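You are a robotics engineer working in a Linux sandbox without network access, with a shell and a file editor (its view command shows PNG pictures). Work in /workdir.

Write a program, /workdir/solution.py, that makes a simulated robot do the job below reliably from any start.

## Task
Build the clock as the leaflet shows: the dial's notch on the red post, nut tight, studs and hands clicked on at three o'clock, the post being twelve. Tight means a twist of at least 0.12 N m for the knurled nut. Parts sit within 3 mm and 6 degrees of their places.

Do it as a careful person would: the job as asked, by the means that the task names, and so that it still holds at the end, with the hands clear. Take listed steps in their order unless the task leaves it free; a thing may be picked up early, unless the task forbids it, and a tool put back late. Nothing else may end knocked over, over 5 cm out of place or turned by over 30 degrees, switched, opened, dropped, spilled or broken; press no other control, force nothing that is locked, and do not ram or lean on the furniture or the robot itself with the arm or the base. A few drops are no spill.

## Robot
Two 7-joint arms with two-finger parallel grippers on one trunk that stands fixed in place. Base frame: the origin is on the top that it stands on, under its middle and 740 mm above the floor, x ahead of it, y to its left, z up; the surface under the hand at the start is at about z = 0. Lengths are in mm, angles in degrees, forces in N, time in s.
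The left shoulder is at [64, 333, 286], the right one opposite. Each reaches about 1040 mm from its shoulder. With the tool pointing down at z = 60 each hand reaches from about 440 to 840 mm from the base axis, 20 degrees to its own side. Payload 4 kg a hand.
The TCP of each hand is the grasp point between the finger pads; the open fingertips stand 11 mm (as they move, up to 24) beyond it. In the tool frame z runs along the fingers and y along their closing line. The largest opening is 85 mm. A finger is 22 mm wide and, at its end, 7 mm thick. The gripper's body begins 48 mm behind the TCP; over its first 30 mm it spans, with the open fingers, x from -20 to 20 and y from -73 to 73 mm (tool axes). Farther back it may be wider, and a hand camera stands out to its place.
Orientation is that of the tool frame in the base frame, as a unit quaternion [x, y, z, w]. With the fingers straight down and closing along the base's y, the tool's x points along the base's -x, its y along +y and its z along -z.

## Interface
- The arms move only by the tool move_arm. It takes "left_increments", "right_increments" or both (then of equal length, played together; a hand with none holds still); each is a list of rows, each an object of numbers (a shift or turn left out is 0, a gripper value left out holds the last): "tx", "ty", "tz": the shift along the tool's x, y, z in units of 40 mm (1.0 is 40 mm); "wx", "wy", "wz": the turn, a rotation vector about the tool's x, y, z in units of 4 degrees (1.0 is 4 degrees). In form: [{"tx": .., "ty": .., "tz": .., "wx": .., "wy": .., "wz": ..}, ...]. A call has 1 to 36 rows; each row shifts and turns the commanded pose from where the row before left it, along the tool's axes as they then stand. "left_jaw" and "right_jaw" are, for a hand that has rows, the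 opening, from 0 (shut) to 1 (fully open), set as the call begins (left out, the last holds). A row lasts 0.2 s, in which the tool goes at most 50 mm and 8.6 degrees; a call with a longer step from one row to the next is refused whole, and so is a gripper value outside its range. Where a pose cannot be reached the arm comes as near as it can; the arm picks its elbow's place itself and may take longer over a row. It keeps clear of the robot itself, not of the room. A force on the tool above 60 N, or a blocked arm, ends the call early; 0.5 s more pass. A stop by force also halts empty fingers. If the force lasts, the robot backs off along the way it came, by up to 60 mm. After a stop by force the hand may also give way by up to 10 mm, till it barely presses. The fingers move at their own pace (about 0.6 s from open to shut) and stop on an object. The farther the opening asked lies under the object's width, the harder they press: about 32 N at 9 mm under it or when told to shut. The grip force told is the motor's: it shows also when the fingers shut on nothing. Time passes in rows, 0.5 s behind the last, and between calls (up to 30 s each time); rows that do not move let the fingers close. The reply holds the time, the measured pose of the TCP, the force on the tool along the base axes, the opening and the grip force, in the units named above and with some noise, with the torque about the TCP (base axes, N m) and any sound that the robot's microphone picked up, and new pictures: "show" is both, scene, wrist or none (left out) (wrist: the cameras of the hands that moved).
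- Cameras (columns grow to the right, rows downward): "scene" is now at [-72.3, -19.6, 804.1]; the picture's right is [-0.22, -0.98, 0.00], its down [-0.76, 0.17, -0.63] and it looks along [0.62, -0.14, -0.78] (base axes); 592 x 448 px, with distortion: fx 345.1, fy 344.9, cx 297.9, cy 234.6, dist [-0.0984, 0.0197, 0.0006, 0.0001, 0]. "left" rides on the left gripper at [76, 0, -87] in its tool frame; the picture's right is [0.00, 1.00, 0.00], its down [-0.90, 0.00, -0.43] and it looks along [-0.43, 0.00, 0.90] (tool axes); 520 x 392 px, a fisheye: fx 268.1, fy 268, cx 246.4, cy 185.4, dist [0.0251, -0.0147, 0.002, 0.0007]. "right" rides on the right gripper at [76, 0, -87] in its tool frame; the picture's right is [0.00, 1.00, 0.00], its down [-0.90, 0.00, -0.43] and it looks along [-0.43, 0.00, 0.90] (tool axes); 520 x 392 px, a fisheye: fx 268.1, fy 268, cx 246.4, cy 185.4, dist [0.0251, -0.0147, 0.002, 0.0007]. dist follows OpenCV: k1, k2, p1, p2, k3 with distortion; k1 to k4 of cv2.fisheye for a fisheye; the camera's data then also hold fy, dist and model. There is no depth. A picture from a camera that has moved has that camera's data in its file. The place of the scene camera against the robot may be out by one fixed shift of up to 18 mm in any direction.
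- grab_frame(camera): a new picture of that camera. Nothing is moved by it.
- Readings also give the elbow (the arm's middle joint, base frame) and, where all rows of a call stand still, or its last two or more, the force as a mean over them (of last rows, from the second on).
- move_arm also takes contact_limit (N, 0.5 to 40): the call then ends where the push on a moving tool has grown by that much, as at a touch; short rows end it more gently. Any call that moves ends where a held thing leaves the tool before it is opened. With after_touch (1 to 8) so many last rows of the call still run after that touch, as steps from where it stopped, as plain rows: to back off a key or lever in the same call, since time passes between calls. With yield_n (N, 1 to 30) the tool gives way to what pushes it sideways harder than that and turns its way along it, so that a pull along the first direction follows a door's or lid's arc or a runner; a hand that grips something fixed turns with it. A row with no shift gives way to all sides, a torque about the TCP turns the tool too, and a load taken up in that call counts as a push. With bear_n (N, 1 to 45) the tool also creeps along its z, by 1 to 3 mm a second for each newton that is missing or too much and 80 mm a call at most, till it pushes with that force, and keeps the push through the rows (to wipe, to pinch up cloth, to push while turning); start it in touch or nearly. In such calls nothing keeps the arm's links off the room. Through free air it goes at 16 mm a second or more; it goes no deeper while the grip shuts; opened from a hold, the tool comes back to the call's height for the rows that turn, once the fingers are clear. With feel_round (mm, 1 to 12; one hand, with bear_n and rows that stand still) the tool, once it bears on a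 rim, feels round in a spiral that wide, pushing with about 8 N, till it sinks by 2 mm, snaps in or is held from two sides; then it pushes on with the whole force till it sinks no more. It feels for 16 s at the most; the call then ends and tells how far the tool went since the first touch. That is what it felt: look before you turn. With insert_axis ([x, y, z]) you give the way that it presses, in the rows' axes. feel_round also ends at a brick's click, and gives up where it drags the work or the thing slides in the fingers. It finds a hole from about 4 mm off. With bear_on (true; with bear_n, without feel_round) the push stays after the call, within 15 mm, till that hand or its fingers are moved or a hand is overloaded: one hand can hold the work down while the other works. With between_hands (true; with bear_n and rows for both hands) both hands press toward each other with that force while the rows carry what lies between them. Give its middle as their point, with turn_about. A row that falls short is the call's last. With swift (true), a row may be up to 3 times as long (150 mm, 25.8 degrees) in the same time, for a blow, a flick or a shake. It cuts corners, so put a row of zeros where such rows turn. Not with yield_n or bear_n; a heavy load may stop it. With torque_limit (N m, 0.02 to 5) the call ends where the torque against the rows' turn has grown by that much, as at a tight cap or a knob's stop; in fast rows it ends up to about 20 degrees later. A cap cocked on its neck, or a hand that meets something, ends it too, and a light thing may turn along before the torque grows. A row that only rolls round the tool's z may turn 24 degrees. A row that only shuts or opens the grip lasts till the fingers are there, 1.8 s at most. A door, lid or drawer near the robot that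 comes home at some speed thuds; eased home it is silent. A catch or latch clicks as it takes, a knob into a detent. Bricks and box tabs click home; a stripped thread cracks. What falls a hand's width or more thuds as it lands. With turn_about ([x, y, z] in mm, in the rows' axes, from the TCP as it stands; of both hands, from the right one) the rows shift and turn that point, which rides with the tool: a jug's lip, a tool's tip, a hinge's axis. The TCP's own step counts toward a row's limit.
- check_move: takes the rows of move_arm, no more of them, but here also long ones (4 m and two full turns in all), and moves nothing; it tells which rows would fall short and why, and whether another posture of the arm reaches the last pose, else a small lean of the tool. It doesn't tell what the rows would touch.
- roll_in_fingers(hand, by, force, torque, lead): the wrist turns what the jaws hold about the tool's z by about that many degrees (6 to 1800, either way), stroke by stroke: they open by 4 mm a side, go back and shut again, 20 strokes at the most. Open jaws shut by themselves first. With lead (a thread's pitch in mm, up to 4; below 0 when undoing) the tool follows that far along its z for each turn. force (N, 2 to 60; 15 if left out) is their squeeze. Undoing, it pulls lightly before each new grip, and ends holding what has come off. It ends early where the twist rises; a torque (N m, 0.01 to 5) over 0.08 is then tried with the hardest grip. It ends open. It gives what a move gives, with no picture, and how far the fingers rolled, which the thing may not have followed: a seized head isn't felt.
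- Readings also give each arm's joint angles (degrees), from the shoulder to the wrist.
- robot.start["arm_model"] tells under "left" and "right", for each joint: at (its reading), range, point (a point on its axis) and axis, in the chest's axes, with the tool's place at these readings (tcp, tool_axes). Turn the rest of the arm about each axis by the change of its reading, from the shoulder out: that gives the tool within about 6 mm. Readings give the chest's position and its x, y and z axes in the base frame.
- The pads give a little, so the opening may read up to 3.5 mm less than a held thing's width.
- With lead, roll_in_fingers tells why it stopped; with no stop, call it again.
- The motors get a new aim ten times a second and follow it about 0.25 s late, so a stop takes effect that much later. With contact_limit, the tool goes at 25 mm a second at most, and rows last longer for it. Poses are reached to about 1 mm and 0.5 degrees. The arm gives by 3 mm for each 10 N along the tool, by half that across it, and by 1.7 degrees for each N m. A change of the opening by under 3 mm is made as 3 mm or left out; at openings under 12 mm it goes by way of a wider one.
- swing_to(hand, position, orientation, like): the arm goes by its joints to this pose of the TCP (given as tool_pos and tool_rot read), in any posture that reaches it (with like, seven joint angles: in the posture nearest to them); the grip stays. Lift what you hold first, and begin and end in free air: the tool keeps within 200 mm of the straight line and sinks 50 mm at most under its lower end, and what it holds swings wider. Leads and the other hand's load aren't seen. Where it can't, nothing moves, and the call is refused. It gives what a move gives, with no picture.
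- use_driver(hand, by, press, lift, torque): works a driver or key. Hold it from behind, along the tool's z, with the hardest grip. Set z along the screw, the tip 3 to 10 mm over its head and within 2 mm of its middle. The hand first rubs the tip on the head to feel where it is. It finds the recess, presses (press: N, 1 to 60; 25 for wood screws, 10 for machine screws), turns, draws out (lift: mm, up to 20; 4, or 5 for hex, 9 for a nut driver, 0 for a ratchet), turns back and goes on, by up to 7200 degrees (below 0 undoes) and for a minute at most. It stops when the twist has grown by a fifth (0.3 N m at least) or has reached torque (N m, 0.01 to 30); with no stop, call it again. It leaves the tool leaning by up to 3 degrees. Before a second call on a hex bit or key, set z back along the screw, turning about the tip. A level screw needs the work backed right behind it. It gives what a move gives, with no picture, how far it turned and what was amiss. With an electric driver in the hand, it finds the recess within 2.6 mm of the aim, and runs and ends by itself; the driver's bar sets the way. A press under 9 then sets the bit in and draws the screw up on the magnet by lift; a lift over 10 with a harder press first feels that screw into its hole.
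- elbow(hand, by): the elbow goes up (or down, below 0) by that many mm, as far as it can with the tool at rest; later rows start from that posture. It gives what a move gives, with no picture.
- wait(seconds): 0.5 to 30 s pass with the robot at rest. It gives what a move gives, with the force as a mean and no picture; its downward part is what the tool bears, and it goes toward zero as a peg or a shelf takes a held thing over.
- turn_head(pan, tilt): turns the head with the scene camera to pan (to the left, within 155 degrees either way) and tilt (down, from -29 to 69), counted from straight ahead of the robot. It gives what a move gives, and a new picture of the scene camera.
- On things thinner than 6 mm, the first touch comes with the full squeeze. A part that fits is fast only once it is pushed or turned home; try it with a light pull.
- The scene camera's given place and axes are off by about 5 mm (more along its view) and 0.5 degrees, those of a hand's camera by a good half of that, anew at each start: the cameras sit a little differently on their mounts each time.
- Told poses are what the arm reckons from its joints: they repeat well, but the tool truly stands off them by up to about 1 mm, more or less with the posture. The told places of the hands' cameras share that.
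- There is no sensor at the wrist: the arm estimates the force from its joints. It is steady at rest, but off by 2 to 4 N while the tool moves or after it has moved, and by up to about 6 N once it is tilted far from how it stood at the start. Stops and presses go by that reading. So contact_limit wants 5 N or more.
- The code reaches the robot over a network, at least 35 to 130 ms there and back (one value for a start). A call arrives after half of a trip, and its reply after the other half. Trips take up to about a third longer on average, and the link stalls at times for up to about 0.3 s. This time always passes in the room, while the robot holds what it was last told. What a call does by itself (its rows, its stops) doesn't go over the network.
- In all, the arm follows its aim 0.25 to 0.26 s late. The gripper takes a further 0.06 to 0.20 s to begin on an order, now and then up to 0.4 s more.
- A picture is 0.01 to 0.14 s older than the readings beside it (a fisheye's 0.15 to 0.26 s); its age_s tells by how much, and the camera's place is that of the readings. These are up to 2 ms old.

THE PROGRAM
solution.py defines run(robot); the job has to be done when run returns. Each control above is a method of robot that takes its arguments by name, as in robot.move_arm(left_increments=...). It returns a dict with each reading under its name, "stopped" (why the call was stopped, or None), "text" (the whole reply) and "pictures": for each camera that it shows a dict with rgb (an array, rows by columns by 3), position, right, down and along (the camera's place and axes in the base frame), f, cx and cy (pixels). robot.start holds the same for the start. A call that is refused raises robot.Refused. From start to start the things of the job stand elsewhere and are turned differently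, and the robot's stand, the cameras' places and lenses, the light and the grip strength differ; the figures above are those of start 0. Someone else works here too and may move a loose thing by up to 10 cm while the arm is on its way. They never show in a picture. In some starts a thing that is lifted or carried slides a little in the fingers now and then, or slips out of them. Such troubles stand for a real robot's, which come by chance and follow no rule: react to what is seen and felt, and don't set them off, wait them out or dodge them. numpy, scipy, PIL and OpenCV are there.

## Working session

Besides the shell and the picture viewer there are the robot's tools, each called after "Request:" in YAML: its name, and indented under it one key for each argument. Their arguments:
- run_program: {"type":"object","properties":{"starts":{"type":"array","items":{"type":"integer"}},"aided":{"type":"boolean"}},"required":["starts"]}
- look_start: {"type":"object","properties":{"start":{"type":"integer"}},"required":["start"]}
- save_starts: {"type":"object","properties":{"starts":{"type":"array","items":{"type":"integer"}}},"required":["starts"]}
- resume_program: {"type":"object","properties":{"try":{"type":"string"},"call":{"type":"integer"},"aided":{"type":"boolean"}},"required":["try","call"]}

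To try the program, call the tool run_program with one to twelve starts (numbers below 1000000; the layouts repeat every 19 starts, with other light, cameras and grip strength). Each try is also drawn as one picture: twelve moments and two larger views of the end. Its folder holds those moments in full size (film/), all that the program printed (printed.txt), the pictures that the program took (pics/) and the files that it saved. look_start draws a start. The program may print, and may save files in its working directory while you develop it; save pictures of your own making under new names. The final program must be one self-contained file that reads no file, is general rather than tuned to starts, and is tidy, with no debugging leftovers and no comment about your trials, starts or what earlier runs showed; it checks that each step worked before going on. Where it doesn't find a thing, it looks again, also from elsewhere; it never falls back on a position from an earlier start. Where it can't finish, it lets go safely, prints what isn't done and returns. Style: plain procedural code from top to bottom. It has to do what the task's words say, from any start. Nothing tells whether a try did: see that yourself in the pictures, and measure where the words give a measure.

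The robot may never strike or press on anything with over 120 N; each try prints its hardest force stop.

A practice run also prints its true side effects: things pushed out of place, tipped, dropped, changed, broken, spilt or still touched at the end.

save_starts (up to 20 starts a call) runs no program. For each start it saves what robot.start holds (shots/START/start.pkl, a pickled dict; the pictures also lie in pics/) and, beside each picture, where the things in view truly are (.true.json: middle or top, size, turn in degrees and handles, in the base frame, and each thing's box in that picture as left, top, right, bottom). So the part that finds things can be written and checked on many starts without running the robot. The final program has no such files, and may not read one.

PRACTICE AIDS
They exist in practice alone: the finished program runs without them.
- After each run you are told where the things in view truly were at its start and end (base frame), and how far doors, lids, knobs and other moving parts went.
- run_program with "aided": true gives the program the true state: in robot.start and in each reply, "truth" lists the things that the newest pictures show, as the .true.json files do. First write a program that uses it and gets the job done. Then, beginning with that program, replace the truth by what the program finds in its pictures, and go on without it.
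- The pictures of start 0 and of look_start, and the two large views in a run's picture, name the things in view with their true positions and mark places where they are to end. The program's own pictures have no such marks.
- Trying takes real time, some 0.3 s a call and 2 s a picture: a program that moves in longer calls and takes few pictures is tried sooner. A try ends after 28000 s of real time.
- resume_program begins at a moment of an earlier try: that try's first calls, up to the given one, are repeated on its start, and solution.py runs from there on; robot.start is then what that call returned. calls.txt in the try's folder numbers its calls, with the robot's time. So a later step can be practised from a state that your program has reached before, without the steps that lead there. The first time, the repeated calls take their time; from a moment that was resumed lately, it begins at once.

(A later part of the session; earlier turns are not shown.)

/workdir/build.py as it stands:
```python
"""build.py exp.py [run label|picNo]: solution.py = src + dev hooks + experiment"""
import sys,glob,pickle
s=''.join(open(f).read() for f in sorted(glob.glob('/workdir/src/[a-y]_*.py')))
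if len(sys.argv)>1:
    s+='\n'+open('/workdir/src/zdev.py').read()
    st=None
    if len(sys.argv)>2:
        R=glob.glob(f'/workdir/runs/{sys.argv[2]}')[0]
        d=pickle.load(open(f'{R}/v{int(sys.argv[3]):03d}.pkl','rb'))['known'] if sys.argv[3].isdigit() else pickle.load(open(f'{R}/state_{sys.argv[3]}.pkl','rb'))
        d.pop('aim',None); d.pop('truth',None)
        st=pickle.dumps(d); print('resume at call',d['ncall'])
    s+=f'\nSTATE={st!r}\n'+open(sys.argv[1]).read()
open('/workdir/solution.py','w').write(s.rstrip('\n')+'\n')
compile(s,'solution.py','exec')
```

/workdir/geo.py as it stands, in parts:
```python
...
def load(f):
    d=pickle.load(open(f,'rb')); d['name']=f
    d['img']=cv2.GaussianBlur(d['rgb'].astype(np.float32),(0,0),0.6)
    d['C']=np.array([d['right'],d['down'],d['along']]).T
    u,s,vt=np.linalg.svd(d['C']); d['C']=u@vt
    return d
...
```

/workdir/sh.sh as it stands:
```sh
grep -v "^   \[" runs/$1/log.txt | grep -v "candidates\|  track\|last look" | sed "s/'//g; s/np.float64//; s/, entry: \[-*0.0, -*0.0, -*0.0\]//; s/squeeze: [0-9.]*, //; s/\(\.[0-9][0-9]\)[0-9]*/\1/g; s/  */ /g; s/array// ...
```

Request:
run_program:
  starts: [230,232,233,234,235,236,237,238,239,240,241,242]

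```text
start 230: the program ran to its end; ended at 818 s after 494 calls; force stops 0; side effects: none; picture: runs/082_start230/film.png
truly, at the start (base frame, mm): clock jig middle [591.0, -339.0, 38.0], turned 134.0 degrees; clock movement middle [660.0, -218.0, 30.0], turned 134.0 degrees; rubber washer middle [506.0, -80.0, 17.0], turned 134.0 degrees; poured dial middle [752.0, -496.0, 39.0], turned 99.0 degrees; brass washer middle [471.0, -44.0, 17.0], turned 134.0 degrees; knurled nut middle [501.0, -217.0, 10.0], turned -46.0 degrees; hour stud middle [540.0, -121.0, 13.0], turned 57.0 degrees; hour stud middle [446.0, -63.0, 13.0], turned -2.0 degrees; hour stud middle [476.0, -16.0, 13.0], turned 156.0 degrees; hour stud middle [364.0, -87.0, 13.0], turned -26.0 degrees; hour hand middle [425.0, -215.0, 21.0], turned 134.0 degrees; minute hand middle [379.0, -247.0, 21.0], turned 44.0 degrees; leaflet middle [473.0, -615.0, 133.0], turned 141.0 degrees; clock work board middle [611.0, -319.0, 18.0], turned 134.0 degrees
truly, at the end (base frame, mm): clock jig middle [591.0, -339.0, 38.0], turned 134.0 degrees; clock movement middle [595.0, -336.0, 60.0], turned -46.0 degrees; rubber washer middle [596.0, -336.0, 54.0], turned 12.0 degrees; poured dial middle [595.0, -335.0, 58.0], turned 135.0 degrees; brass washer middle [595.0, -336.0, 62.0], turned 0.0 degrees; knurled nut middle [595.0, -336.0, 66.0], turned -97.0 degrees; hour stud middle [644.0, -384.0, 62.0], turned 147.0 degrees; hour stud middle [644.0, -287.0, 62.0], turned 168.0 degrees; hour stud middle [547.0, -286.0, 62.0], turned -7.0 degrees; hour stud middle [546.0, -384.0, 62.0], turned -32.0 degrees; hour hand middle [585.0, -325.0, 74.0], turned 135.0 degrees; minute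 hand middle [578.0, -353.0, 81.0], turned 136.0 degrees; clock work board middle [611.0, -319.0, 18.0], turned 134.0 degrees
The clock is built.

start 232: the program ran to its end; ended at 862 s after 519 calls; force stops 0; side effects: none; picture: runs/082_start232/film.png
truly, at the start (base frame, mm): clock jig middle [645.0, -473.0, 38.0], turned 135.0 degrees; clock movement middle [680.0, -310.0, 30.0], turned 43.0 degrees; rubber washer middle [557.0, -214.0, 17.0], turned 135.0 degrees; poured dial middle [808.0, -627.0, 39.0], turned 100.0 degrees; brass washer middle [521.0, -179.0, 17.0], turned 135.0 degrees; knurled nut middle [602.0, -361.0, 10.0], turned -148.0 degrees; hour stud middle [578.0, -267.0, 13.0], turned 80.0 degrees; hour stud middle [539.0, -174.0, 13.0], turned 161.0 degrees; hour stud middle [509.0, -224.0, 13.0], turned -88.0 degrees; hour stud middle [474.0, -177.0, 13.0], turned -171.0 degrees; hour hand middle [477.0, -351.0, 21.0], turned 135.0 degrees; minute hand middle [432.0, -383.0, 21.0], turned 45.0 degrees; leaflet middle [424.0, -640.0, 133.0], turned 140.0 degrees
truly, at the end (base frame, mm): clock jig middle [645.0, -473.0, 38.0], turned 135.0 degrees; clock movement middle [649.0, -469.0, 60.0], turned -135.0 degrees; rubber washer middle [649.0, -469.0, 54.0], turned 149.0 degrees; poured dial middle [649.0, -469.0, 58.0], turned 135.0 degrees; brass washer middle [649.0, -468.0, 62.0], turned 3.0 degrees; knurled nut middle [649.0, -469.0, 66.0], turned 92.0 degrees; hour stud middle [601.0, -420.0, 62.0], turned -63.0 degrees; hour stud middle [600.0, -517.0, 62.0], turned 165.0 degrees; hour stud middle [698.0, -420.0, 62.0], turned 121.0 degrees; hour stud middle [698.0, -518.0, 62.0], turned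 -92.0 degrees; hour hand middle [639.0, -458.0, 74.0], turned 133.0 degrees; minute hand middle [632.0, -486.0, 81.0], turned 134.0 degrees; clock work board middle [665.0, -453.0, 18.0], turned 135.0 degrees; leaflet middle [424.0, -640.0, 133.0], turned 140.0 degrees
The clock is built.

start 233: the program ran to its end; ended at 840 s after 474 calls; force stops 0; side effects: none; picture: runs/082_start233/film.png
truly, at the start (base frame, mm): clock jig middle [653.0, -436.0, 38.0], turned -129.0 degrees; clock movement middle [719.0, -251.0, 30.0], turned 122.0 degrees; rubber washer middle [592.0, -178.0, 17.0], turned 135.0 degrees; poured dial middle [843.0, -592.0, 39.0], turned 100.0 degrees; brass washer middle [557.0, -143.0, 17.0], turned 135.0 degrees; knurled nut middle [614.0, -288.0, 10.0], turned -87.0 degrees; hour stud middle [511.0, -259.0, 13.0], turned 140.0 degrees; hour stud middle [622.0, -150.0, 13.0], turned 108.0 degrees; hour stud middle [486.0, -225.0, 13.0], turned -39.0 degrees; hour stud middle [527.0, -118.0, 13.0], turned 17.0 degrees; hour hand middle [513.0, -315.0, 21.0], turned 135.0 degrees; minute hand middle [467.0, -347.0, 21.0], turned 45.0 degrees; leaflet middle [514.0, -680.0, 133.0], turned 138.0 degrees; clock work board middle [700.0, -417.0, 18.0], turned 135.0 degrees
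truly, at the end (base frame, mm): clock jig middle [653.0, -436.0, 38.0], turned -129.0 degrees; rubber washer middle [648.0, -432.0, 54.0], turned 11.0 degrees; poured dial middle [648.0, -432.0, 58.0], turned -129.0 degrees; brass washer middle [648.0, -432.0, 62.0], turned -6.0 degrees; knurled nut middle [648.0, -432.0, 66.0], turned -130.0 degrees; hour stud middle [595.0, -388.0, 62.0], turned 110.0 degrees; hour stud middle [702.0, -475.0, 62.0], turned -158.0 degrees; hour stud middle [692.0, -378.0, 62.0], turned 149.0 degrees; hour stud middle [605.0, -485.0, 62.0], turned -15.0 degrees; hour hand middle [639.0, -443.0, 74.0], turned -131.0 degrees; minute hand middle [667.0, -447.0, 81.0], turned -129.0 degrees; clock work board middle [700.0, -417.0, 18.0], turned 135.0 degrees; leaflet middle [514.0, -680.0, 133.0], turned 138.0 degrees
The clock is built.

start 234: the program ran to its end; ended at 846 s after 494 calls; force stops 0; side effects: none; picture: runs/082_start234/film.png
truly, at the start (base frame, mm): clock jig middle [639.0, -385.0, 38.0], turned 135.0 degrees; clock movement middle [621.0, -163.0, 30.0], turned -171.0 degrees; rubber washer middle [549.0, -127.0, 17.0], turned 135.0 degrees; poured dial middle [803.0, -538.0, 39.0], turned 100.0 degrees; brass washer middle [513.0, -92.0, 17.0], turned 135.0 degrees; knurled nut middle [523.0, -245.0, 10.0], turned -86.0 degrees; hour stud middle [535.0, -187.0, 13.0], turned 91.0 degrees; hour stud middle [424.0, -190.0, 13.0], turned -129.0 degrees; hour stud middle [520.0, -153.0, 13.0], turned 124.0 degrees; hour stud middle [398.0, -114.0, 13.0], turned -101.0 degrees; hour hand middle [470.0, -264.0, 21.0], turned 135.0 degrees; minute hand middle [425.0, -297.0, 21.0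], turned 45.0 degrees; leaflet middle [400.0, -553.0, 133.0], turned 135.0 degrees; clock work board middle [659.0, -364.0, 18.0], turned 135.0 degrees
truly, at the end (base frame, mm): clock jig middle [639.0, -385.0, 38.0], turned 135.0 degrees; clock movement middle [643.0, -381.0, 60.0], turned 45.0 degrees; rubber washer middle [643.0, -381.0, 54.0], turned 25.0 degrees; poured dial middle [643.0, -380.0, 58.0], turned 135.0 degrees; brass washer middle [643.0, -381.0, 62.0], turned -1.0 degrees; knurled nut middle [643.0, -381.0, 66.0], turned -149.0 degrees; hour stud middle [692.0, -331.0, 62.0], turned -88.0 degrees; hour stud middle [594.0, -332.0, 62.0], turned 142.0 degrees; hour stud middle [595.0, -430.0, 62.0], turned 109.0 degrees; hour stud middle [692.0, -429.0, 62.0], turned -20.0 degrees; hour hand middle [633.0, -371.0, 74.0], turned 136.0 degrees; minute hand middle [626.0, -398.0, 81.0], turned 135.0 degrees; clock work board middle [659.0, -365.0, 18.0], turned 135.0 degrees; leaflet middle [400.0, -553.0, 133.0], turned 135.0 degrees
The clock is built.

start 235: the program ran to its end; ended at 787 s after 435 calls; force stops 0; side effects: none; picture: runs/082_start235/film.png
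truly, at the start (base frame, mm): clock jig middle [707.0, -455.0, 38.0], turned 134.0 degrees; clock movement middle [423.0, -214.0, 30.0], turned 50.0 degrees; rubber washer middle [623.0, -195.0, 17.0], turned 134.0 degrees; poured dial middle [869.0, -612.0, 39.0], turned 99.0 degrees; brass washer middle [589.0, -159.0, 17.0], turned 134.0 degrees; knurled nut middle [713.0, -301.0, 10.0], turned -158.0 degrees; hour stud middle [593.0, -272.0, 19.0], turned -46.0 degrees; hour stud middle [615.0, -151.0, 13.0], turned 163.0 degrees; hour stud middle [535.0, -247.0, 13.0], turned -64.0 degrees; hour stud middle [540.0, -105.0, 13.0], turned -38.0 degrees; hour hand middle [542.0, -331.0, 21.0], turned 134.0 degrees; minute hand middle [496.0, -362.0, 21.0], turned 44.0 degrees; leaflet middle [483.0, -651.0, 133.0], turned 140.0 degrees
truly, at the end (base frame, mm): clock jig middle [708.0, -455.0, 38.0], turned 134.0 degrees; clock movement middle [711.0, -451.0, 60.0], turned -136.0 degrees; rubber washer middle [711.0, -451.0, 54.0], turned 178.0 degrees; poured dial middle [711.0, -450.0, 58.0], turned 135.0 degrees; brass washer middle [711.0, -450.0, 62.0], turned 21.0 degrees; knurled nut middle [711.0, -451.0, 66.0], turned 148.0 degrees; hour stud middle [663.0, -401.0, 62.0], turned -124.0 degrees; hour stud middle [760.0, -499.0, 62.0], turned 75.0 degrees; hour stud middle [662.0, -499.0, 62.0], turned -58.0 degrees; hour stud middle [760.0, -402.0, 62.0], turned -56.0 degrees; hour hand middle [701.0, -441.0, 74.0], turned 135.0 degrees; minute hand middle [695.0, -468.0, 81.0], turned 137.0 degrees; clock work board middle [728.0, -435.0, 18.0], turned 134.0 degrees; leaflet middle [483.0, -651.0, 133.0], turned 140.0 degrees
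The clock is built.

start 236: the program ran to its end; ended at 748 s after 415 calls; force stops 0; side effects: none; picture: runs/082_start236/film.png
truly, at the start (base frame, mm): clock jig middle [680.0, -437.0, 38.0], turned 135.0 degrees; clock movement middle [393.0, -257.0, 30.0], turned 7.0 degrees; rubber washer middle [592.0, -179.0, 17.0], turned 135.0 degrees; poured dial middle [843.0, -592.0, 39.0], turned 100.0 degrees; brass washer middle [557.0, -143.0, 17.0], turned 135.0 degrees; knurled nut middle [614.0, -317.0, 10.0], turned -79.0 degrees; hour stud middle [652.0, -204.0, 13.0], turned -4.0 degrees; hour stud middle [530.0, -164.0, 13.0], turned 90.0 degrees; hour stud middle [549.0, -208.0, 13.0], turned 85.0 degrees; hour stud middle [494.0, -115.0, 13.0], turned 152.0 degrees; hour hand middle [513.0, -315.0, 21.0], turned 135.0 degrees; minute hand middle [467.0, -348.0, 21.0], turned 45.0 degrees; leaflet middle [508.0, -623.0, 133.0], turned 137.0 degrees; clock work board middle [700.0, -417.0, 18.0], turned 135.0 degrees
truly, at the end (base frame, mm): clock jig middle [680.0, -437.0, 38.0], turned 135.0 degrees; clock movement middle [684.0, -434.0, 60.0], turned -135.0 degrees; rubber washer middle [683.0, -434.0, 54.0], turned 14.0 degrees; poured dial middle [684.0, -434.0, 58.0], turned 135.0 degrees; brass washer middle [683.0, -434.0, 62.0], turned 0.0 degrees; knurled nut middle [684.0, -434.0, 66.0], turned -173.0 degrees; hour stud middle [635.0, -483.0, 62.0], turned -4.0 degrees; hour stud middle [733.0, -386.0, 62.0], turned -90.0 degrees; hour stud middle [733.0, -483.0, 62.0], turned 174.0 degrees; hour stud middle [635.0, -385.0, 62.0], turned 52.0 degrees; hour hand middle [674.0, -423.0, 74.0], turned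 132.0 degrees; minute hand middle [667.0, -450.0, 81.0], turned 134.0 degrees; clock work board middle [700.0, -417.0, 18.0], turned 135.0 degrees; leaflet middle [508.0, -623.0, 133.0], turned 137.0 degrees
The clock is built.

start 237: the program ran to its end; ended at 819 s after 463 calls; force stops 0; side effects: none; picture: runs/082_start237/film.png
truly, at the start (base frame, mm): clock jig middle [680.0, -437.0, 38.0], turned 135.0 degrees; clock movement middle [705.0, -234.0, 30.0], turned -15.0 degrees; rubber washer middle [592.0, -179.0, 17.0], turned 135.0 degrees; poured dial middle [843.0, -592.0, 39.0], turned 100.0 degrees; brass washer middle [557.0, -143.0, 17.0], turned 135.0 degrees; knurled nut middle [622.0, -337.0, 10.0], turned -9.0 degrees; hour stud middle [557.0, -280.0, 13.0], turned -157.0 degrees; hour stud middle [518.0, -266.0, 13.0], turned -78.0 degrees; hour stud middle [535.0, -186.0, 13.0], turned 73.0 degrees; hour stud middle [467.0, -95.0, 7.0], turned 85.0 degrees; hour hand middle [513.0, -315.0, 21.0], turned 135.0 degrees; minute hand middle [467.0, -348.0, 21.0], turned 45.0 degrees; leaflet middle [496.0, -629.0, 133.0], turned 133.0 degrees
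truly, at the end (base frame, mm): clock jig middle [680.0, -437.0, 38.0], turned 135.0 degrees; clock movement middle [684.0, -433.0, 60.0], turned 135.0 degrees; rubber washer middle [683.0, -433.0, 54.0], turned 13.0 degrees; poured dial middle [683.0, -432.0, 58.0], turned 136.0 degrees; brass washer middle [683.0, -433.0, 62.0], turned 0.0 degrees; knurled nut middle [684.0, -433.0, 66.0], turned -140.0 degrees; hour stud middle [733.0, -481.0, 62.0], turned -84.0 degrees; hour stud middle [635.0, -482.0, 62.0], turned -49.0 degrees; hour stud middle [732.0, -383.0, 62.0], turned -106.0 degrees; hour stud middle [634.0, -384.0, 62.0], turned -14.0 degrees; hour hand middle [673.0, -423.0, 74.0], turned 136.0 degrees; minute hand middle [667.0, -450.0, 81.0], turned 136.0 degrees; clock work board middle [700.0, -417.0, 18.0], turned 135.0 degrees; leaflet middle [496.0, -629.0, 133.0], turned 133.0 degrees
The clock is built.

start 238: the program ran to its end; ended at 947 s after 474 calls; force stops 0; side effects: none; picture: runs/082_start238/film.png
truly, at the start (base frame, mm): clock jig middle [604.0, -354.0, 38.0], turned 135.0 degrees; clock movement middle [336.0, -86.0, 30.0], turned 33.0 degrees; rubber washer middle [515.0, -96.0, 17.0], turned 135.0 degrees; poured dial middle [768.0, -508.0, 39.0], turned 100.0 degrees; brass washer middle [480.0, -61.0, 17.0], turned 135.0 degrees; knurled nut middle [520.0, -280.0, 10.0], turned 27.0 degrees; hour stud middle [505.0, -135.0, 13.0], turned -108.0 degrees; hour stud middle [421.0, -164.0, 13.0], turned -153.0 degrees; hour stud middle [497.0, -60.0, 13.0], turned -43.0 degrees; hour stud middle [453.0, -75.0, 13.0], turned 38.0 degrees; hour hand middle [437.0, -233.0, 21.0], turned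 135.0 degrees; minute hand middle [391.0, -265.0, 21.0], turned 45.0 degrees; leaflet middle [375.0, -531.0, 133.0], turned 131.0 degrees; clock work board middle [624.0, -334.0, 18.0], turned 135.0 degrees
truly, at the end (base frame, mm): clock jig middle [605.0, -355.0, 38.0], turned 135.0 degrees; clock movement middle [609.0, -351.0, 60.0], turned -135.0 degrees; rubber washer middle [609.0, -351.0, 54.0], turned 27.0 degrees; poured dial middle [609.0, -351.0, 58.0], turned 135.0 degrees; brass washer middle [609.0, -351.0, 62.0], turned -1.0 degrees; knurled nut middle [609.0, -351.0, 66.0], turned -137.0 degrees; hour stud middle [658.0, -400.0, 62.0], turned -14.0 degrees; hour stud middle [658.0, -303.0, 62.0], turned 33.0 degrees; hour stud middle [560.0, -400.0, 62.0], turned -43.0 degrees; hour stud middle [561.0, -302.0, 62.0], turned -56.0 degrees; hour hand middle [535.0, -191.0, 8.0], turned 145.0 degrees; minute hand middle [391.0, -265.0, 21.0], turned 45.0 degrees; clock work board middle [625.0, -334.0, 18.0], turned 135.0 degrees; leaflet middle [375.0, -531.0, 133.0], turned 131.0 degrees
Stopped: it found no way there; nothing moved. Not done: hour hand, minute hand.

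start 239: the program ran to its end; ended at 1011 s after 565 calls; force stops 0; side effects: none; picture: runs/082_start239/film.png
truly, at the start (base frame, mm): clock jig middle [666.0, -414.0, 38.0], turned 135.0 degrees; clock movement middle [790.0, -312.0, 30.0], turned 176.0 degrees; rubber washer middle [581.0, -155.0, 17.0], turned 135.0 degrees; poured dial middle [828.0, -570.0, 39.0], turned 100.0 degrees; brass washer middle [546.0, -119.0, 17.0], turned 135.0 degrees; knurled nut middle [562.0, -262.0, 10.0], turned -60.0 degrees; hour stud middle [533.0, -269.0, 13.0], turned -50.0 degrees; hour stud middle [503.0, -237.0, 13.0], turned -11.0 degrees; hour stud middle [520.0, -125.0, 13.0], turned 20.0 degrees; hour stud middle [456.0, -209.0, 13.0], turned -128.0 degrees; hour hand middle [500.0, -291.0, 21.0], turned 135.0 degrees; minute hand middle [454.0, -323.0, 21.0], turned 45.0 degrees; leaflet middle [502.0, -636.0, 133.0], turned 130.0 degrees; clock work board middle [687.0, -394.0, 18.0], turned 135.0 degrees
truly, at the end (base frame, mm): clock jig middle [667.0, -414.0, 38.0], turned 134.0 degrees; rubber washer middle [671.0, -410.0, 54.0], turned 15.0 degrees; poured dial middle [670.0, -410.0, 58.0], turned 134.0 degrees; brass washer middle [670.0, -410.0, 62.0], turned 19.0 degrees; knurled nut middle [671.0, -410.0, 66.0], turned -101.0 degrees; hour stud middle [719.0, -460.0, 62.0], turned 53.0 degrees; hour stud middle [621.0, -459.0, 62.0], turned -139.0 degrees; hour stud middle [720.0, -362.0, 62.0], turned -172.0 degrees; hour stud middle [622.0, -361.0, 62.0], turned 144.0 degrees; hour hand middle [660.0, -400.0, 74.0], turned 137.0 degrees; minute hand middle [653.0, -427.0, 81.0], turned 134.0 degrees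; clock work board middle [687.0, -394.0, 18.0], turned 135.0 degrees; leaflet middle [502.0, -636.0, 133.0], turned 130.0 degrees
The clock is built.

start 240: the program ran to its end; ended at 825 s after 477 calls; force stops 0; side effects: none; picture: runs/082_start240/film.png
truly, at the start (base frame, mm): clock jig middle [614.0, -419.0, 38.0], turned 130.0 degrees; clock movement middle [661.0, -198.0, 30.0], turned -163.0 degrees; rubber washer middle [557.0, -143.0, 17.0], turned 135.0 degrees; poured dial middle [808.0, -556.0, 39.0], turned 100.0 degrees; brass washer middle [521.0, -108.0, 17.0], turned 135.0 degrees; knurled nut middle [555.0, -310.0, 10.0], turned 174.0 degrees; hour stud middle [595.0, -146.0, 13.0], turned -44.0 degrees; hour stud middle [440.0, -183.0, 13.0], turned -147.0 degrees; hour stud middle [518.0, -125.0, 12.0], turned 158.0 degrees; hour stud middle [397.0, -132.0, 13.0], turned 93.0 degrees; hour hand middle [477.0, -280.0, 21.0], turned 135.0 degrees; minute hand middle [432.0, -312.0, 21.0], turned 45.0 degrees; leaflet middle [461.0, -617.0, 133.0], turned 141.0 degrees
truly, at the end (base frame, mm): clock jig middle [614.0, -419.0, 38.0], turned 130.0 degrees; clock movement middle [618.0, -415.0, 60.0], turned 40.0 degrees; rubber washer middle [617.0, -415.0, 54.0], turned 11.0 degrees; poured dial middle [617.0, -416.0, 58.0], turned 131.0 degrees; knurled nut middle [618.0, -415.0, 66.0], turned -168.0 degrees; hour stud middle [565.0, -461.0, 62.0], turned -48.0 degrees; hour stud middle [662.0, -468.0, 62.0], turned 96.0 degrees; hour stud middle [573.0, -364.0, 62.0], turned -148.0 degrees; hour stud middle [670.0, -371.0, 62.0], turned -103.0 degrees; hour hand middle [608.0, -404.0, 74.0],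 turned 130.0 degrees; minute hand middle [599.0, -430.0, 81.0], turned 128.0 degrees; clock work board middle [665.0, -382.0, 18.0], turned 135.0 degrees; leaflet middle [461.0, -617.0, 133.0], turned 141.0 degrees
The clock is built.

start 241: the program ran to its end; ended at 803 s after 447 calls; force stops 0; side effects: none; picture: runs/082_start241/film.png
truly, at the start (base frame, mm): clock jig middle [609.0, -367.0, 38.0], turned 135.0 degrees; clock movement middle [543.0, -199.0, 30.0], turned 139.0 degrees; rubber washer middle [521.0, -108.0, 17.0], turned 135.0 degrees; poured dial middle [773.0, -521.0, 39.0], turned 100.0 degrees; brass washer middle [486.0, -72.0, 17.0], turned 135.0 degrees; knurled nut middle [491.0, -269.0, 10.0], turned -98.0 degrees; hour stud middle [445.0, -202.0, 13.0], turned -114.0 degrees; hour stud middle [467.0, -159.0, 19.0], turned -45.0 degrees; hour stud middle [429.0, -173.0, 13.0], turned 94.0 degrees; hour stud middle [338.0, -82.0, 7.0], turned 145.0 degrees; hour hand middle [442.0, -245.0, 21.0], turned 135.0 degrees; minute hand middle [396.0, -277.0, 21.0], turned 45.0 degrees; leaflet middle [378.0, -528.0, 133.0], turned 128.0 degrees; clock work board middle [629.0, -346.0, 18.0], turned 135.0 degrees
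truly, at the end (base frame, mm): clock jig middle [610.0, -367.0, 38.0], turned 135.0 degrees; clock movement middle [613.0, -362.0, 60.0], turned -45.0 degrees; rubber washer middle [613.0, -362.0, 54.0], turned 25.0 degrees; poured dial middle [613.0, -363.0, 58.0], turned 135.0 degrees; brass washer middle [613.0, -363.0, 62.0], turned -1.0 degrees; knurled nut middle [613.0, -362.0, 66.0], turned -136.0 degrees; hour stud middle [662.0, -314.0, 62.0], turned 65.0 degrees; hour stud middle [565.0, -412.0, 62.0], turned -45.0 degrees; hour stud middle [662.0, -411.0, 62.0], turned -175.0 degrees; hour stud middle [564.0, -314.0, 62.0], turned 35.0 degrees; hour hand middle [603.0, -352.0, 74.0], turned 136.0 degrees; minute hand middle [596.0, -379.0, 81.0], turned 135.0 degrees; clock work board middle [630.0, -346.0, 18.0], turned 135.0 degrees; leaflet middle [378.0, -528.0, 133.0], turned 128.0 degrees
The clock is built.

start 242: the program ran to its end; ended at 853 s after 480 calls; force stops 0; side effects: none; picture: runs/082_start242/film.png
truly, at the start (base frame, mm): clock jig middle [726.0, -394.0, 38.0], turned -46.0 degrees; clock movement middle [377.0, -269.0, 30.0], turned 80.0 degrees; rubber washer middle [592.0, -178.0, 17.0], turned 135.0 degrees; poured dial middle [843.0, -592.0, 39.0], turned 100.0 degrees; brass washer middle [557.0, -143.0, 17.0], turned 135.0 degrees; knurled nut middle [575.0, -319.0, 10.0], turned -28.0 degrees; hour stud middle [607.0, -242.0, 13.0], turned -14.0 degrees; hour stud middle [481.0, -213.0, 13.0], turned 24.0 degrees; hour stud middle [521.0, -167.0, 13.0], turned -43.0 degrees; hour stud middle [436.0, -174.0, 13.0], turned -73.0 degrees; hour hand middle [513.0, -315.0, 21.0], turned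 135.0 degrees; minute hand middle [467.0, -347.0, 21.0], turned 45.0 degrees; leaflet middle [441.0, -559.0, 133.0], turned 133.0 degrees; clock work board middle [700.0, -417.0, 18.0], turned 135.0 degrees
truly, at the end (base frame, mm): clock jig middle [727.0, -394.0, 38.0], turned -46.0 degrees; clock movement middle [722.0, -398.0, 60.0], turned 44.0 degrees; rubber washer middle [721.0, -398.0, 54.0], turned 25.0 degrees; poured dial middle [722.0, -398.0, 58.0], turned -46.0 degrees; brass washer middle [722.0, -398.0, 62.0], turned -5.0 degrees; knurled nut middle [722.0, -398.0, 66.0], turned -86.0 degrees; hour stud middle [672.0, -446.0, 62.0], turned -8.0 degrees; hour stud middle [674.0, -349.0, 62.0], turned 88.0 degrees; hour stud middle [771.0, -350.0, 62.0], turned -41.0 degrees; hour stud middle [770.0, -448.0, 62.0], turned -172.0 degrees; hour hand middle [732.0, -408.0, 74.0], turned -46.0 degrees; minute hand middle [739.0, -381.0, 81.0], turned -46.0 degrees; clock work board middle [701.0, -417.0, 18.0], turned 135.0 degrees; leaflet middle [441.0, -559.0, 133.0], turned 133.0 degrees
The clock is built.
```

```bash
cd /workdir && tail -75 runs/082_start238/calls.txt | awk '{printf "%s:%s:%s  ", $1,$2,$4} END{print ""}'; ls runs/082_start238/pics | tail -30 | tr '\n' ' '; ls runs/082_start238/film
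```

```text
399:773.8:move_arm  400:776.4:move_arm  401:780.8:move_arm  402:780.9:grab_frame  403:785.7:move_arm  404:785.8:grab_frame  405:787.2:move_arm  406:787.4:grab_frame  407:794.3:move_arm  408:795.9:move_arm  409:796.0:grab_frame  410:796.8:move_arm  411:798.1:move_arm  412:799.3:move_arm  413:801.9:move_arm  414:806.5:move_arm  415:806.6:grab_frame  416:808.0:move_arm  417:808.1:grab_frame  418:817.6:move_arm  419:819.2:move_arm  420:820.0:move_arm  421:822.0:move_arm  422:824.8:move_arm  423:827.8:move_arm  424:830.4:move_arm  425:834.8:move_arm  426:834.9:grab_frame  427:839.7:move_arm  428:839.8:grab_frame  429:841.2:move_arm  430:841.3:grab_frame  431:848.2:move_arm  432:849.8:move_arm  433:849.9:grab_frame  434:850.7:move_arm  435:852.0:move_arm  436:853.2:move_arm  437:855.8:move_arm  438:860.2:move_arm  439:860.3:grab_frame  440:861.7:move_arm  441:861.8:grab_frame  442:871.2:move_arm  443:872.8:move_arm  444:873.6:move_arm  445:875.6:move_arm  446:878.3:move_arm  447:881.3:move_arm  448:883.9:move_arm  449:888.1:move_arm  450:888.2:grab_frame  451:893.0:move_arm  452:893.1:grab_frame  453:894.5:move_arm  454:894.6:grab_frame  455:902.5:move_arm  456:904.1:move_arm  457:904.2:grab_frame  458:905.3:move_arm  459:906.7:move_arm  460:908.1:move_arm  461:909.7:move_arm  462:912.3:move_arm  463:915.2:move_arm  464:915.3:grab_frame  465:917.2:move_arm  466:918.1:move_arm  467:920.1:move_arm  468:924.8:move_arm  469:926.2:move_arm  470:929.2:move_arm  471:931.0:move_arm  472:944.8:swing_to  473:946.6:move_arm  
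451_right.json 451_right.png 455_right.json 455_right.png 461_right.json 461_right.png 463_right.json 463_right.png 473_right.json 473_right.png 475_right.json 475_right.png 477_right.json 477_right.png 480_right.json 480_right.png 486_right.json 486_right.png 488_right.json 488_right.png 498_right.json 498_right.png 500_right.json 500_right.png 502_right.json 502_right.png 505_right.json 505_right.png 512_right.json 512_right.png 00_0s.png
01_23s.png
02_63s.png
03_87s.png
04_123s.png
05_158s.png
06_222s.png
07_275s.png
08_539s.png
09_667s.png
10_876s.png
11_947s.png
```

View /workdir/runs/082_start238/film.png

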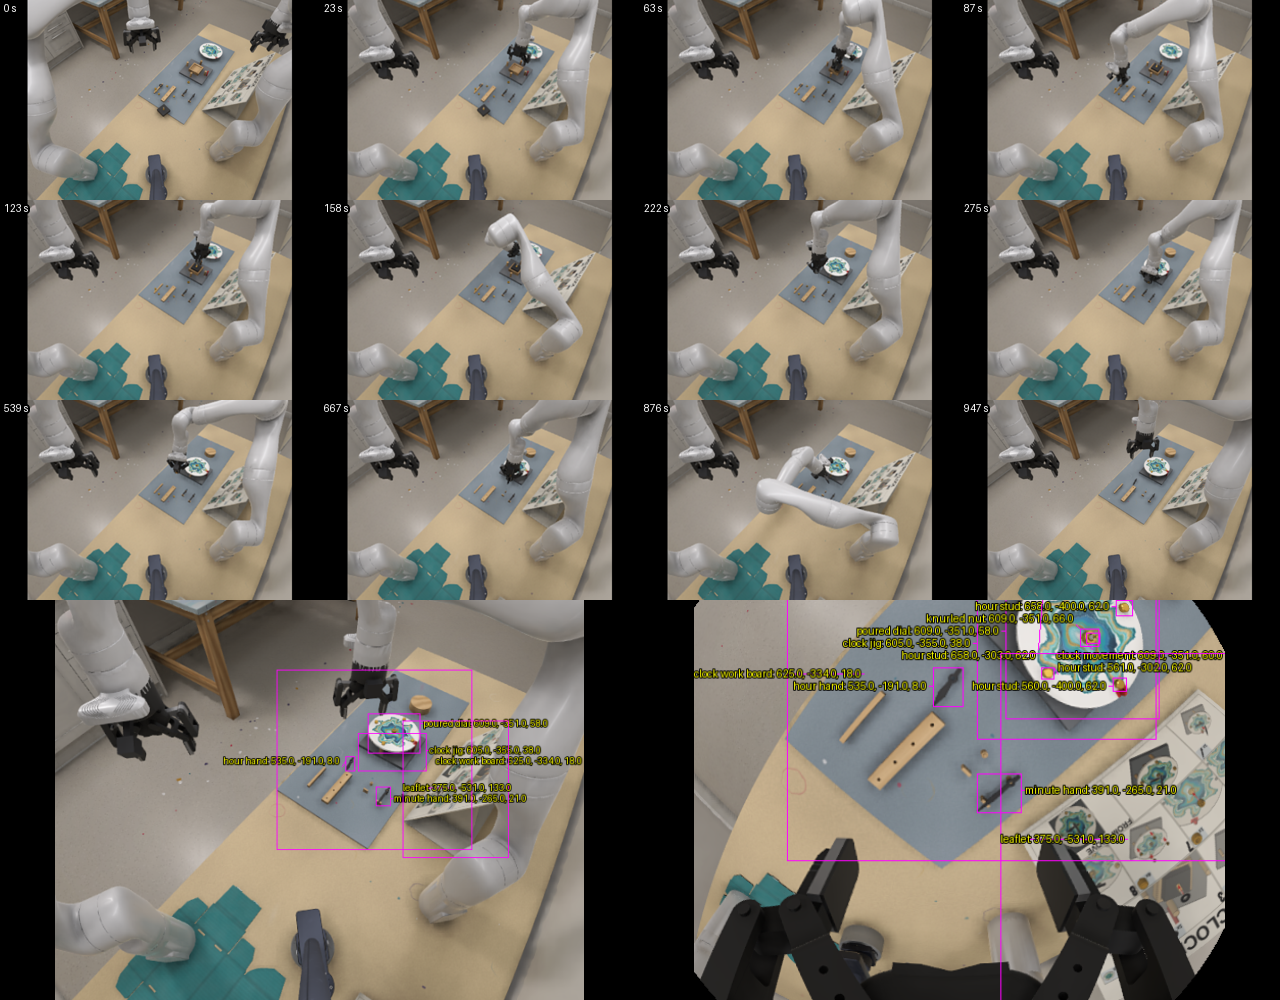

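```bash
cd /workdir && ls runs/082_start238/pics | grep png | tail -30 | tr '\n' ' ' && python - <<'EOF'
import glob,json,cv2,numpy as np
fs=sorted(glob.glob('runs/082_start238/pics/*_right.png'))[-24:]
ims=[]
for f in fs:
    im=cv2.imread(f); j=json.load(open(f[:-4]+'.json'))
    im=cv2.resize(im,(312,235)); cv2.putText(im,f.split('/')[-1][:3]+' '+str(np.round(j['position']).astype(int).tolist()),(2,14),0,0.42,(0,0,255),1); ims.append(im)
cv2.imwrite('v/m1.png',np.vstack([np.hstack(ims[i:i+6]) for i in range(0,24,6)]))
EOF
```

```text
400_right.png 402_right.png 404_right.png 406_right.png 408_right.png 410_right.png 412_right.png 422_right.png 424_right.png 426_right.png 429_right.png 436_right.png 438_right.png 447_right.png 449_right.png 451_right.png 455_right.png 461_right.png 463_right.png 473_right.png 475_right.png 477_right.png 480_right.png 486_right.png 488_right.png 498_right.png 500_right.png 502_right.png 505_right.png 512_right.png 
```

View /workdir/v/m1.png

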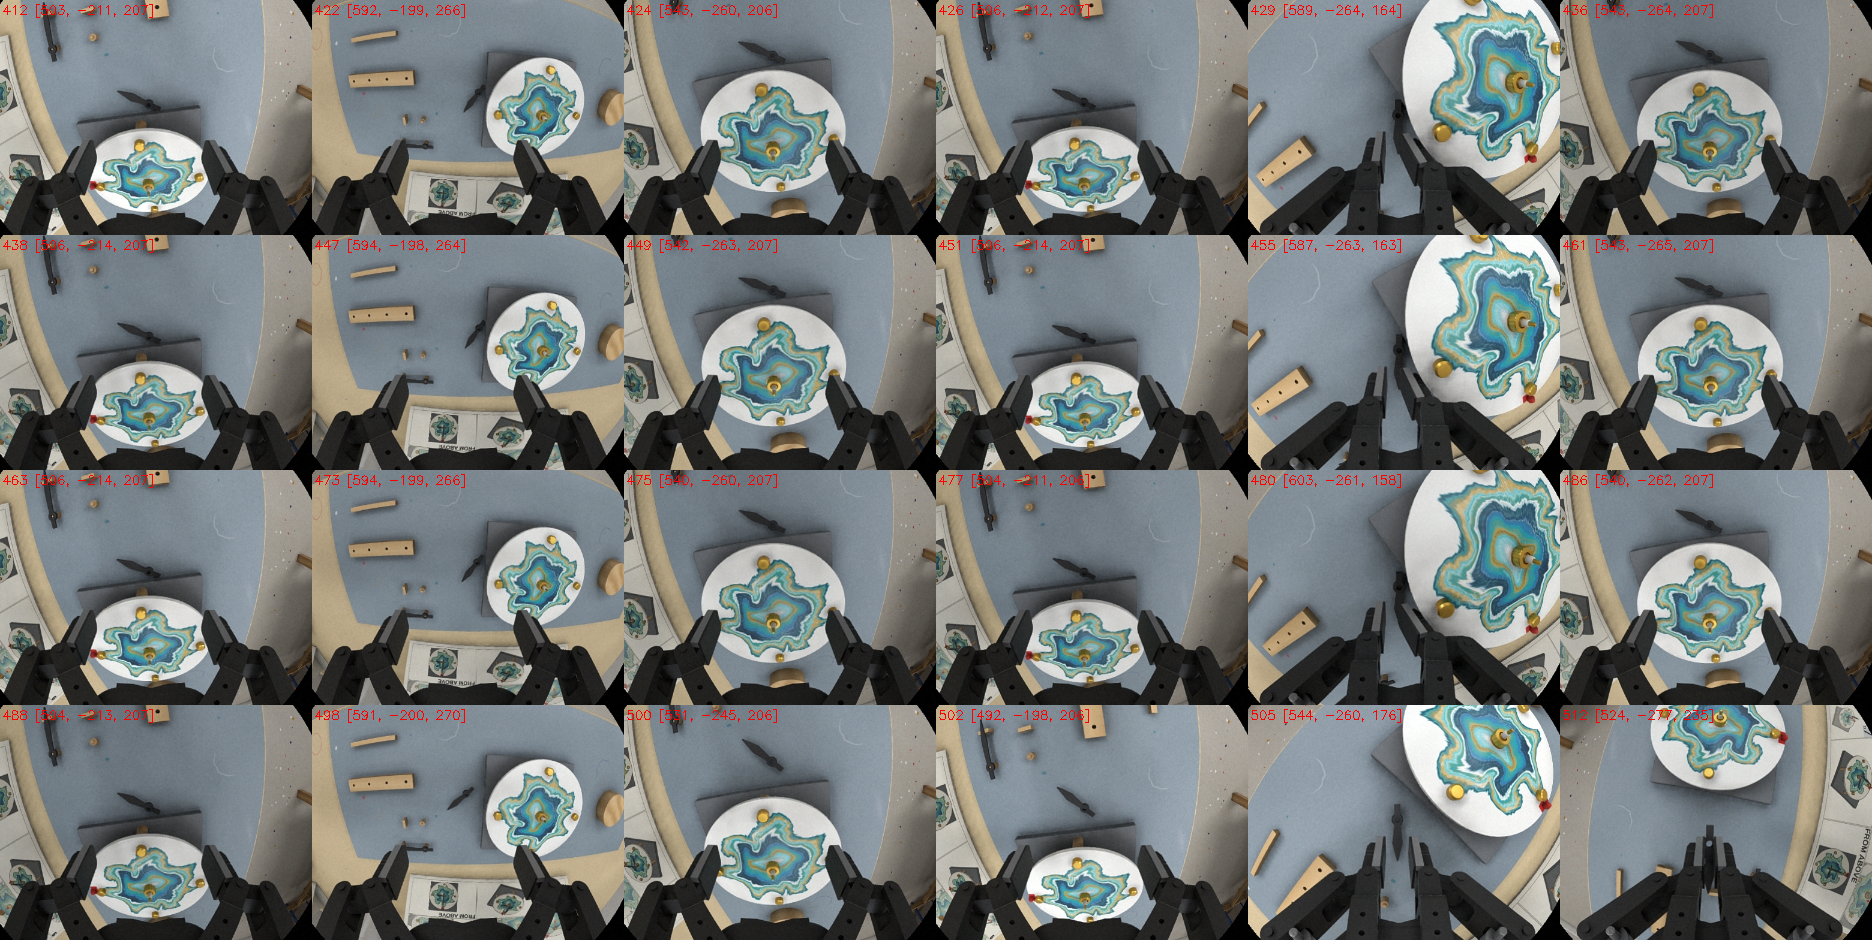

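```bash
cd /workdir && ls -d runs/07[5-8]*; f=$(ls -d runs/07*_start209 | tail -1); tail -22 $f/solution.py | cut -c1-220; sed -n 1,145p src/c_jig.py | grep -n "^def \|\"\"\"" 
```

```text
runs/075_start206
runs/075_start207
runs/075_start208
runs/075_start209
runs/075_start210
runs/075_start211
runs/075_start213
runs/075_start214
runs/075_start215
runs/075_start216
runs/075_start217
runs/075_start231
runs/076_start209
runs/076_start216
runs/077_start209
runs/078_start216
    if path:
        known.update(_pk.loads(path))
def true_offset(place):
    T = [np.array(t["centre"]) - place[:3] for t in known.get("truth", [])]
    return min(T, key=lambda d: np.hypot(*d[:2]) + 0.3 * abs(d[2] - 5)) if T else np.zeros(3)
STEPS = [(n, lambda n=n: fit_part(n)) for n in ORDER]

STATE=b'\x80\x04\x95&\x18\x00\x00\x00\x00\x00\x00}\x94(\x8c\x06clicks\x94K\x05\x8c\x07counted\x94K\x05\x8c\x06missed\x94]\x94\x8c\x07dragged\x94\x89\x8c\x06fitted\x94]\x94(\x8c\x08movement\x94\x8c\rrubber washer\x94\x8c\
def run(robot):
    begin(robot,STATE)
    import traceback
    try:
        if STATE is None: survey(); mark('survey')
        for name, step in STEPS:
            if name in known['fitted']: continue
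            step(); known["fitted"].append(name); mark(name.replace(' ','_'))
        print('all done')
    except Trouble as trouble:
        print("Stopped:", trouble, known['fitted'])
    except Exception:
        print(traceback.format_exc()[-900:])
    withdraw()
10:def find_board():
11:    """Finds the blue board with the scene camera."""
29:def look_out(u, v, z):
30:    """A view across the board from this point above it."""
37:def measure_board():
38:    """Corrects the board's place by its stud rack."""
51:def find_jig():
52:    """Finds the jig from above the board, then measures it and the mount of the hand camera from four sides."""
72:def calibrate(views, jig):
73:    """The jig's place and the camera's mount that fit these views; each view may be a little off as well."""
87:def twelve_way(views, jig):
88:    """The direction from the jig's middle to its red post."""
95:def dial_outline(z=0.0):
96:    """The dial's rim, its holes and the studs that are in them."""
102:def landmark():
103:    """What the jig is measured by: its dial once that is on, before that its wooden rim and its posts."""
107:def track_jig(view):
108:    """Measures the jig anew. False where it isn't where it was."""
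116:def find_jig_again(lean=0.0):
117:    """Looks for the jig round the place that it was moved from, whatever the hand holds."""
136:def sight_jig():
137:    """Goes over the jig and measures it. False where it had been moved."""
```

```bash
cd /workdir && sed -n 345,399p runs/082_start238/calls.txt | awk '{printf "%s:%s:%s  ", $1,$2,substr($4,1,4)} END{print ""}'; cat runs/082_start238/pics/512_right.json | head -c 900; cat kin.py | head -40
```

```text
345:664.2:move  346:665.2:move  347:666.8:move  348:666.9:grab  349:668.4:move  350:671.9:move  351:672.0:grab  352:674.8:move  353:674.9:grab  354:676.4:move  355:676.5:grab  356:680.6:move  357:680.7:grab  358:682.1:move  359:682.2:grab  360:686.9:move  361:687.0:grab  362:688.5:move  363:688.5:grab  364:693.6:move  365:693.7:grab  366:698.3:move  367:698.5:grab  368:699.9:move  369:700.0:grab  370:709.4:move  371:711.0:move  372:711.8:move  373:714.0:move  374:716.7:move  375:719.7:move  376:722.3:move  377:726.7:move  378:726.8:grab  379:731.6:move  380:731.7:grab  381:733.2:move  382:733.3:grab  383:740.2:move  384:741.8:move  385:741.9:grab  386:742.7:move  387:744.1:move  388:745.3:move  389:747.9:move  390:752.3:move  391:752.4:grab  392:753.8:move  393:753.9:grab  394:763.3:move  395:764.9:move  396:765.7:move  397:767.7:move  398:770.8:move  399:773.8:move  
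{"position": [523.6, -277.4, 234.6], "right": [-0.5634, -0.8261, 0.0001], "down": [-0.8258, 0.5632, 0.0286], "along": [-0.0236, 0.016, -0.9996], "f": 268.1, "cx": 246.4, "cy": 185.4, "fy": 268.0, "dist": [0.0251, -0.0147, 0.002, 0.0007], "model": "fisheye", "age_s": 0.178}import numpy as np, pickle, json, glob
from scipy.spatial.transform import Rotation as Rot
def fk(M,q,chest=(0,0,285.9)):
    R=np.eye(3); t=np.array(chest,float); P=[];A=[]
    for p,a,d in zip(M['point'],M['axis'],np.radians(np.array(q)-M['at'])):
        p=np.array(p);a=np.array(a)/np.linalg.norm(a); P.append(R@p+t); A.append(R@a)
        K=np.array([[0,-a[2],a[1]],[a[2],0,-a[0]],[-a[1],a[0],0]]); Q=np.eye(3)+np.sin(d)*K+(1-np.cos(d))*K@K
        t=t+R@(p-Q@p); R=R@Q
    return R@M['tcp']+t,R@np.array(M['tool_axes']).T,np.array(P),np.array(A)
def ik(M,p,R,q,n=60,margin=3):
    q=np.array(q,float); lo,hi=np.array(M['range']).T
    for i in range(n):
        t,Q,P,A=fk(M,q)
        e=np.r_[p-t,200*Rot.from_matrix(R@Q.T).as_rotvec()]
        if np.linalg.norm(e)<0.5: return q,True
        J=np.r_[np.cross(A,t-P).T,200*A.T]
        d=np.degrees(J.T@np.linalg.solve(J@J.T+100*np.eye(6),e))
        q=np.clip(q+d*min(1,20/np.abs(d).max()),lo+margin,hi-margin)
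    return q,False
def truth(s):
    d={}
    for f in glob.glob(f'shots/{s}/pics/*.true.json'):
        for t in json.load(open(f))['things']: d[t['name']]=t
    return d
def pinch(az,tilt,side):
    """tool pointing inward from azimuth az, tilt below the horizon, camera to one side"""
    a,t=np.radians([az,tilt]); z=np.array([-np.cos(a)*np.cos(t),-np.sin(a)*np.cos(t),-np.sin(t)])
    x=side*np.array([-np.sin(a),np.cos(a),0]); return np.c_[x,np.cross(z,x),z]
```

```bash
cd /workdir && python build.py full.py
```

```text
(no output)
```

Request:
run_program:
  starts: [238]
  aided: true

```text
start 238: the program ran to its end; ended at 1069 s after 589 calls; force stops 0; side effects: none; picture: runs/083_start238/film.png
truly, at the start (base frame, mm): clock jig middle [604.0, -354.0, 38.0], turned 135.0 degrees; clock movement middle [336.0, -86.0, 30.0], turned 33.0 degrees; rubber washer middle [515.0, -96.0, 17.0], turned 135.0 degrees; poured dial middle [768.0, -508.0, 39.0], turned 100.0 degrees; brass washer middle [480.0, -61.0, 17.0], turned 135.0 degrees; knurled nut middle [520.0, -280.0, 10.0], turned 27.0 degrees; hour stud middle [505.0, -135.0, 13.0], turned -108.0 degrees; hour stud middle [421.0, -164.0, 13.0], turned -153.0 degrees; hour stud middle [497.0, -60.0, 13.0], turned -43.0 degrees; hour stud middle [453.0, -75.0, 13.0], turned 38.0 degrees; hour hand middle [437.0, -233.0, 21.0], turned 135.0 degrees; minute hand middle [391.0, -265.0, 21.0], turned 45.0 degrees; leaflet middle [375.0, -531.0, 133.0], turned 131.0 degrees; clock work board middle [624.0, -334.0, 18.0], turned 135.0 degrees
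truly, at the end (base frame, mm): clock jig middle [604.0, -354.0, 38.0], turned 135.0 degrees; clock movement middle [608.0, -350.0, 60.0], turned -45.0 degrees; rubber washer middle [607.0, -349.0, 54.0], turned 11.0 degrees; poured dial middle [607.0, -349.0, 58.0], turned 135.0 degrees; brass washer middle [608.0, -349.0, 62.0], turned 26.0 degrees; knurled nut middle [608.0, -350.0, 66.0], turned -123.0 degrees; hour stud middle [559.0, -398.0, 62.0], turned -77.0 degrees; hour stud middle [657.0, -397.0, 62.0], turned -58.0 degrees; hour stud middle [656.0, -300.0, 62.0], turned 147.0 degrees; hour stud middle [558.0, -301.0, 62.0], turned 37.0 degrees; hour hand middle [597.0, -339.0, 74.0], turned 136.0 degrees; minute hand middle [592.0, -367.0, 81.0], turned 137.0 degrees; clock work board middle [625.0, -334.0, 18.0], turned 135.0 degrees; leaflet middle [375.0, -531.0, 133.0], turned 131.0 degrees
all done
```

```bash
cd /workdir; sh sh.sh 083_start238 | sed -n '/mark studs/,$p' | head -50; grep -n "left the tool" runs/083_start238/log.txt | cut -c1-140
```

```text
== mark studs call 498
 found hour hand [ 445.44 -243.13 16.47 137.59 0. -1.82] 0.87
 lies 17.63 -0.16 -0.21
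 grasp ({lean: 0, yaw: 0.0, offset: [0.0, 0.0, 22.8], tips: -1.5, room: 3, opening: 22}, (-222.40))
 in hand hour hand [-0.45 1.1 ] 0.85 true 13.39
 lowered to [0.11 0.14 2.1 ]
 height hour hand [ 0.16 -0.09 0.82 0.41] 0.8
 pressed to [ 0.6 0.01 -0.38] [-1.4 2.2 20.1] True
 height hour hand [ 0.21 0.07 -0. 0.19] 0.75
== mark hour_hand call 534
 found minute hand [ 407.25 -281.82 15.34 134.82 0. -0.99] 0.87
 lies 16.70 0.33 0.10
 grasp ({lean: 0, yaw: 0.0, offset: [0.0, 0.0, 22.8], tips: -1.5, room: 3, opening: 22}, (-225.17))
 in hand minute hand [-0.59 -1.18] 0.68 true 23.01
 lowered to [ 0.71 -0.97 2.3 ]
 height minute hand [ 0.56 -0.49 -1.66 -3.29] 0.63
 height minute hand [ 0.47 -0.21 -1.8 4.28] 0.70
 height minute hand [ 0.44 -0.38 -1.8 2.31] 0.75
 pressed to [ 0.18 -0.14 -0.28] [-1.6 0.3 14.5] True
 height minute hand [ 0.03 -0.05 -0.98 2.16] 0.77
== mark minute_hand call 587
all done
39:   [31] t57 {right: 5} p[485.9, -232.3, 124.8] e[ 0.3 -0.4 -0.2] F[1.6, 0.3, 0.6] g46.8/0.1 stopped in row 4 (right hand): the held thing
57:   [45] t81 {right: 24} p[487.3, -229.2, 68.4] e[0.  1.  0.4] F[1.5, -0.8, -0.3] g45.3/0.0 stopped in row 17 (right hand): the held thing
213:   [164] t266 {right: 5} p[474.5, -55.2, 66.4] e[ 0.9  0.1 -4.2] F[1.5, 1.1, -0.8] g7.2/0.1 stopped in row 5 (right hand): the held thin
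252:   [194] t316 {right: 3, right_jaw: 0.16} p[425.8, -5.1, 27.3] e[-0.7 -2.   1.1] F[0.7, 1.0, -2.2] g14.7/2.8 stopped in row 3 (right han
```

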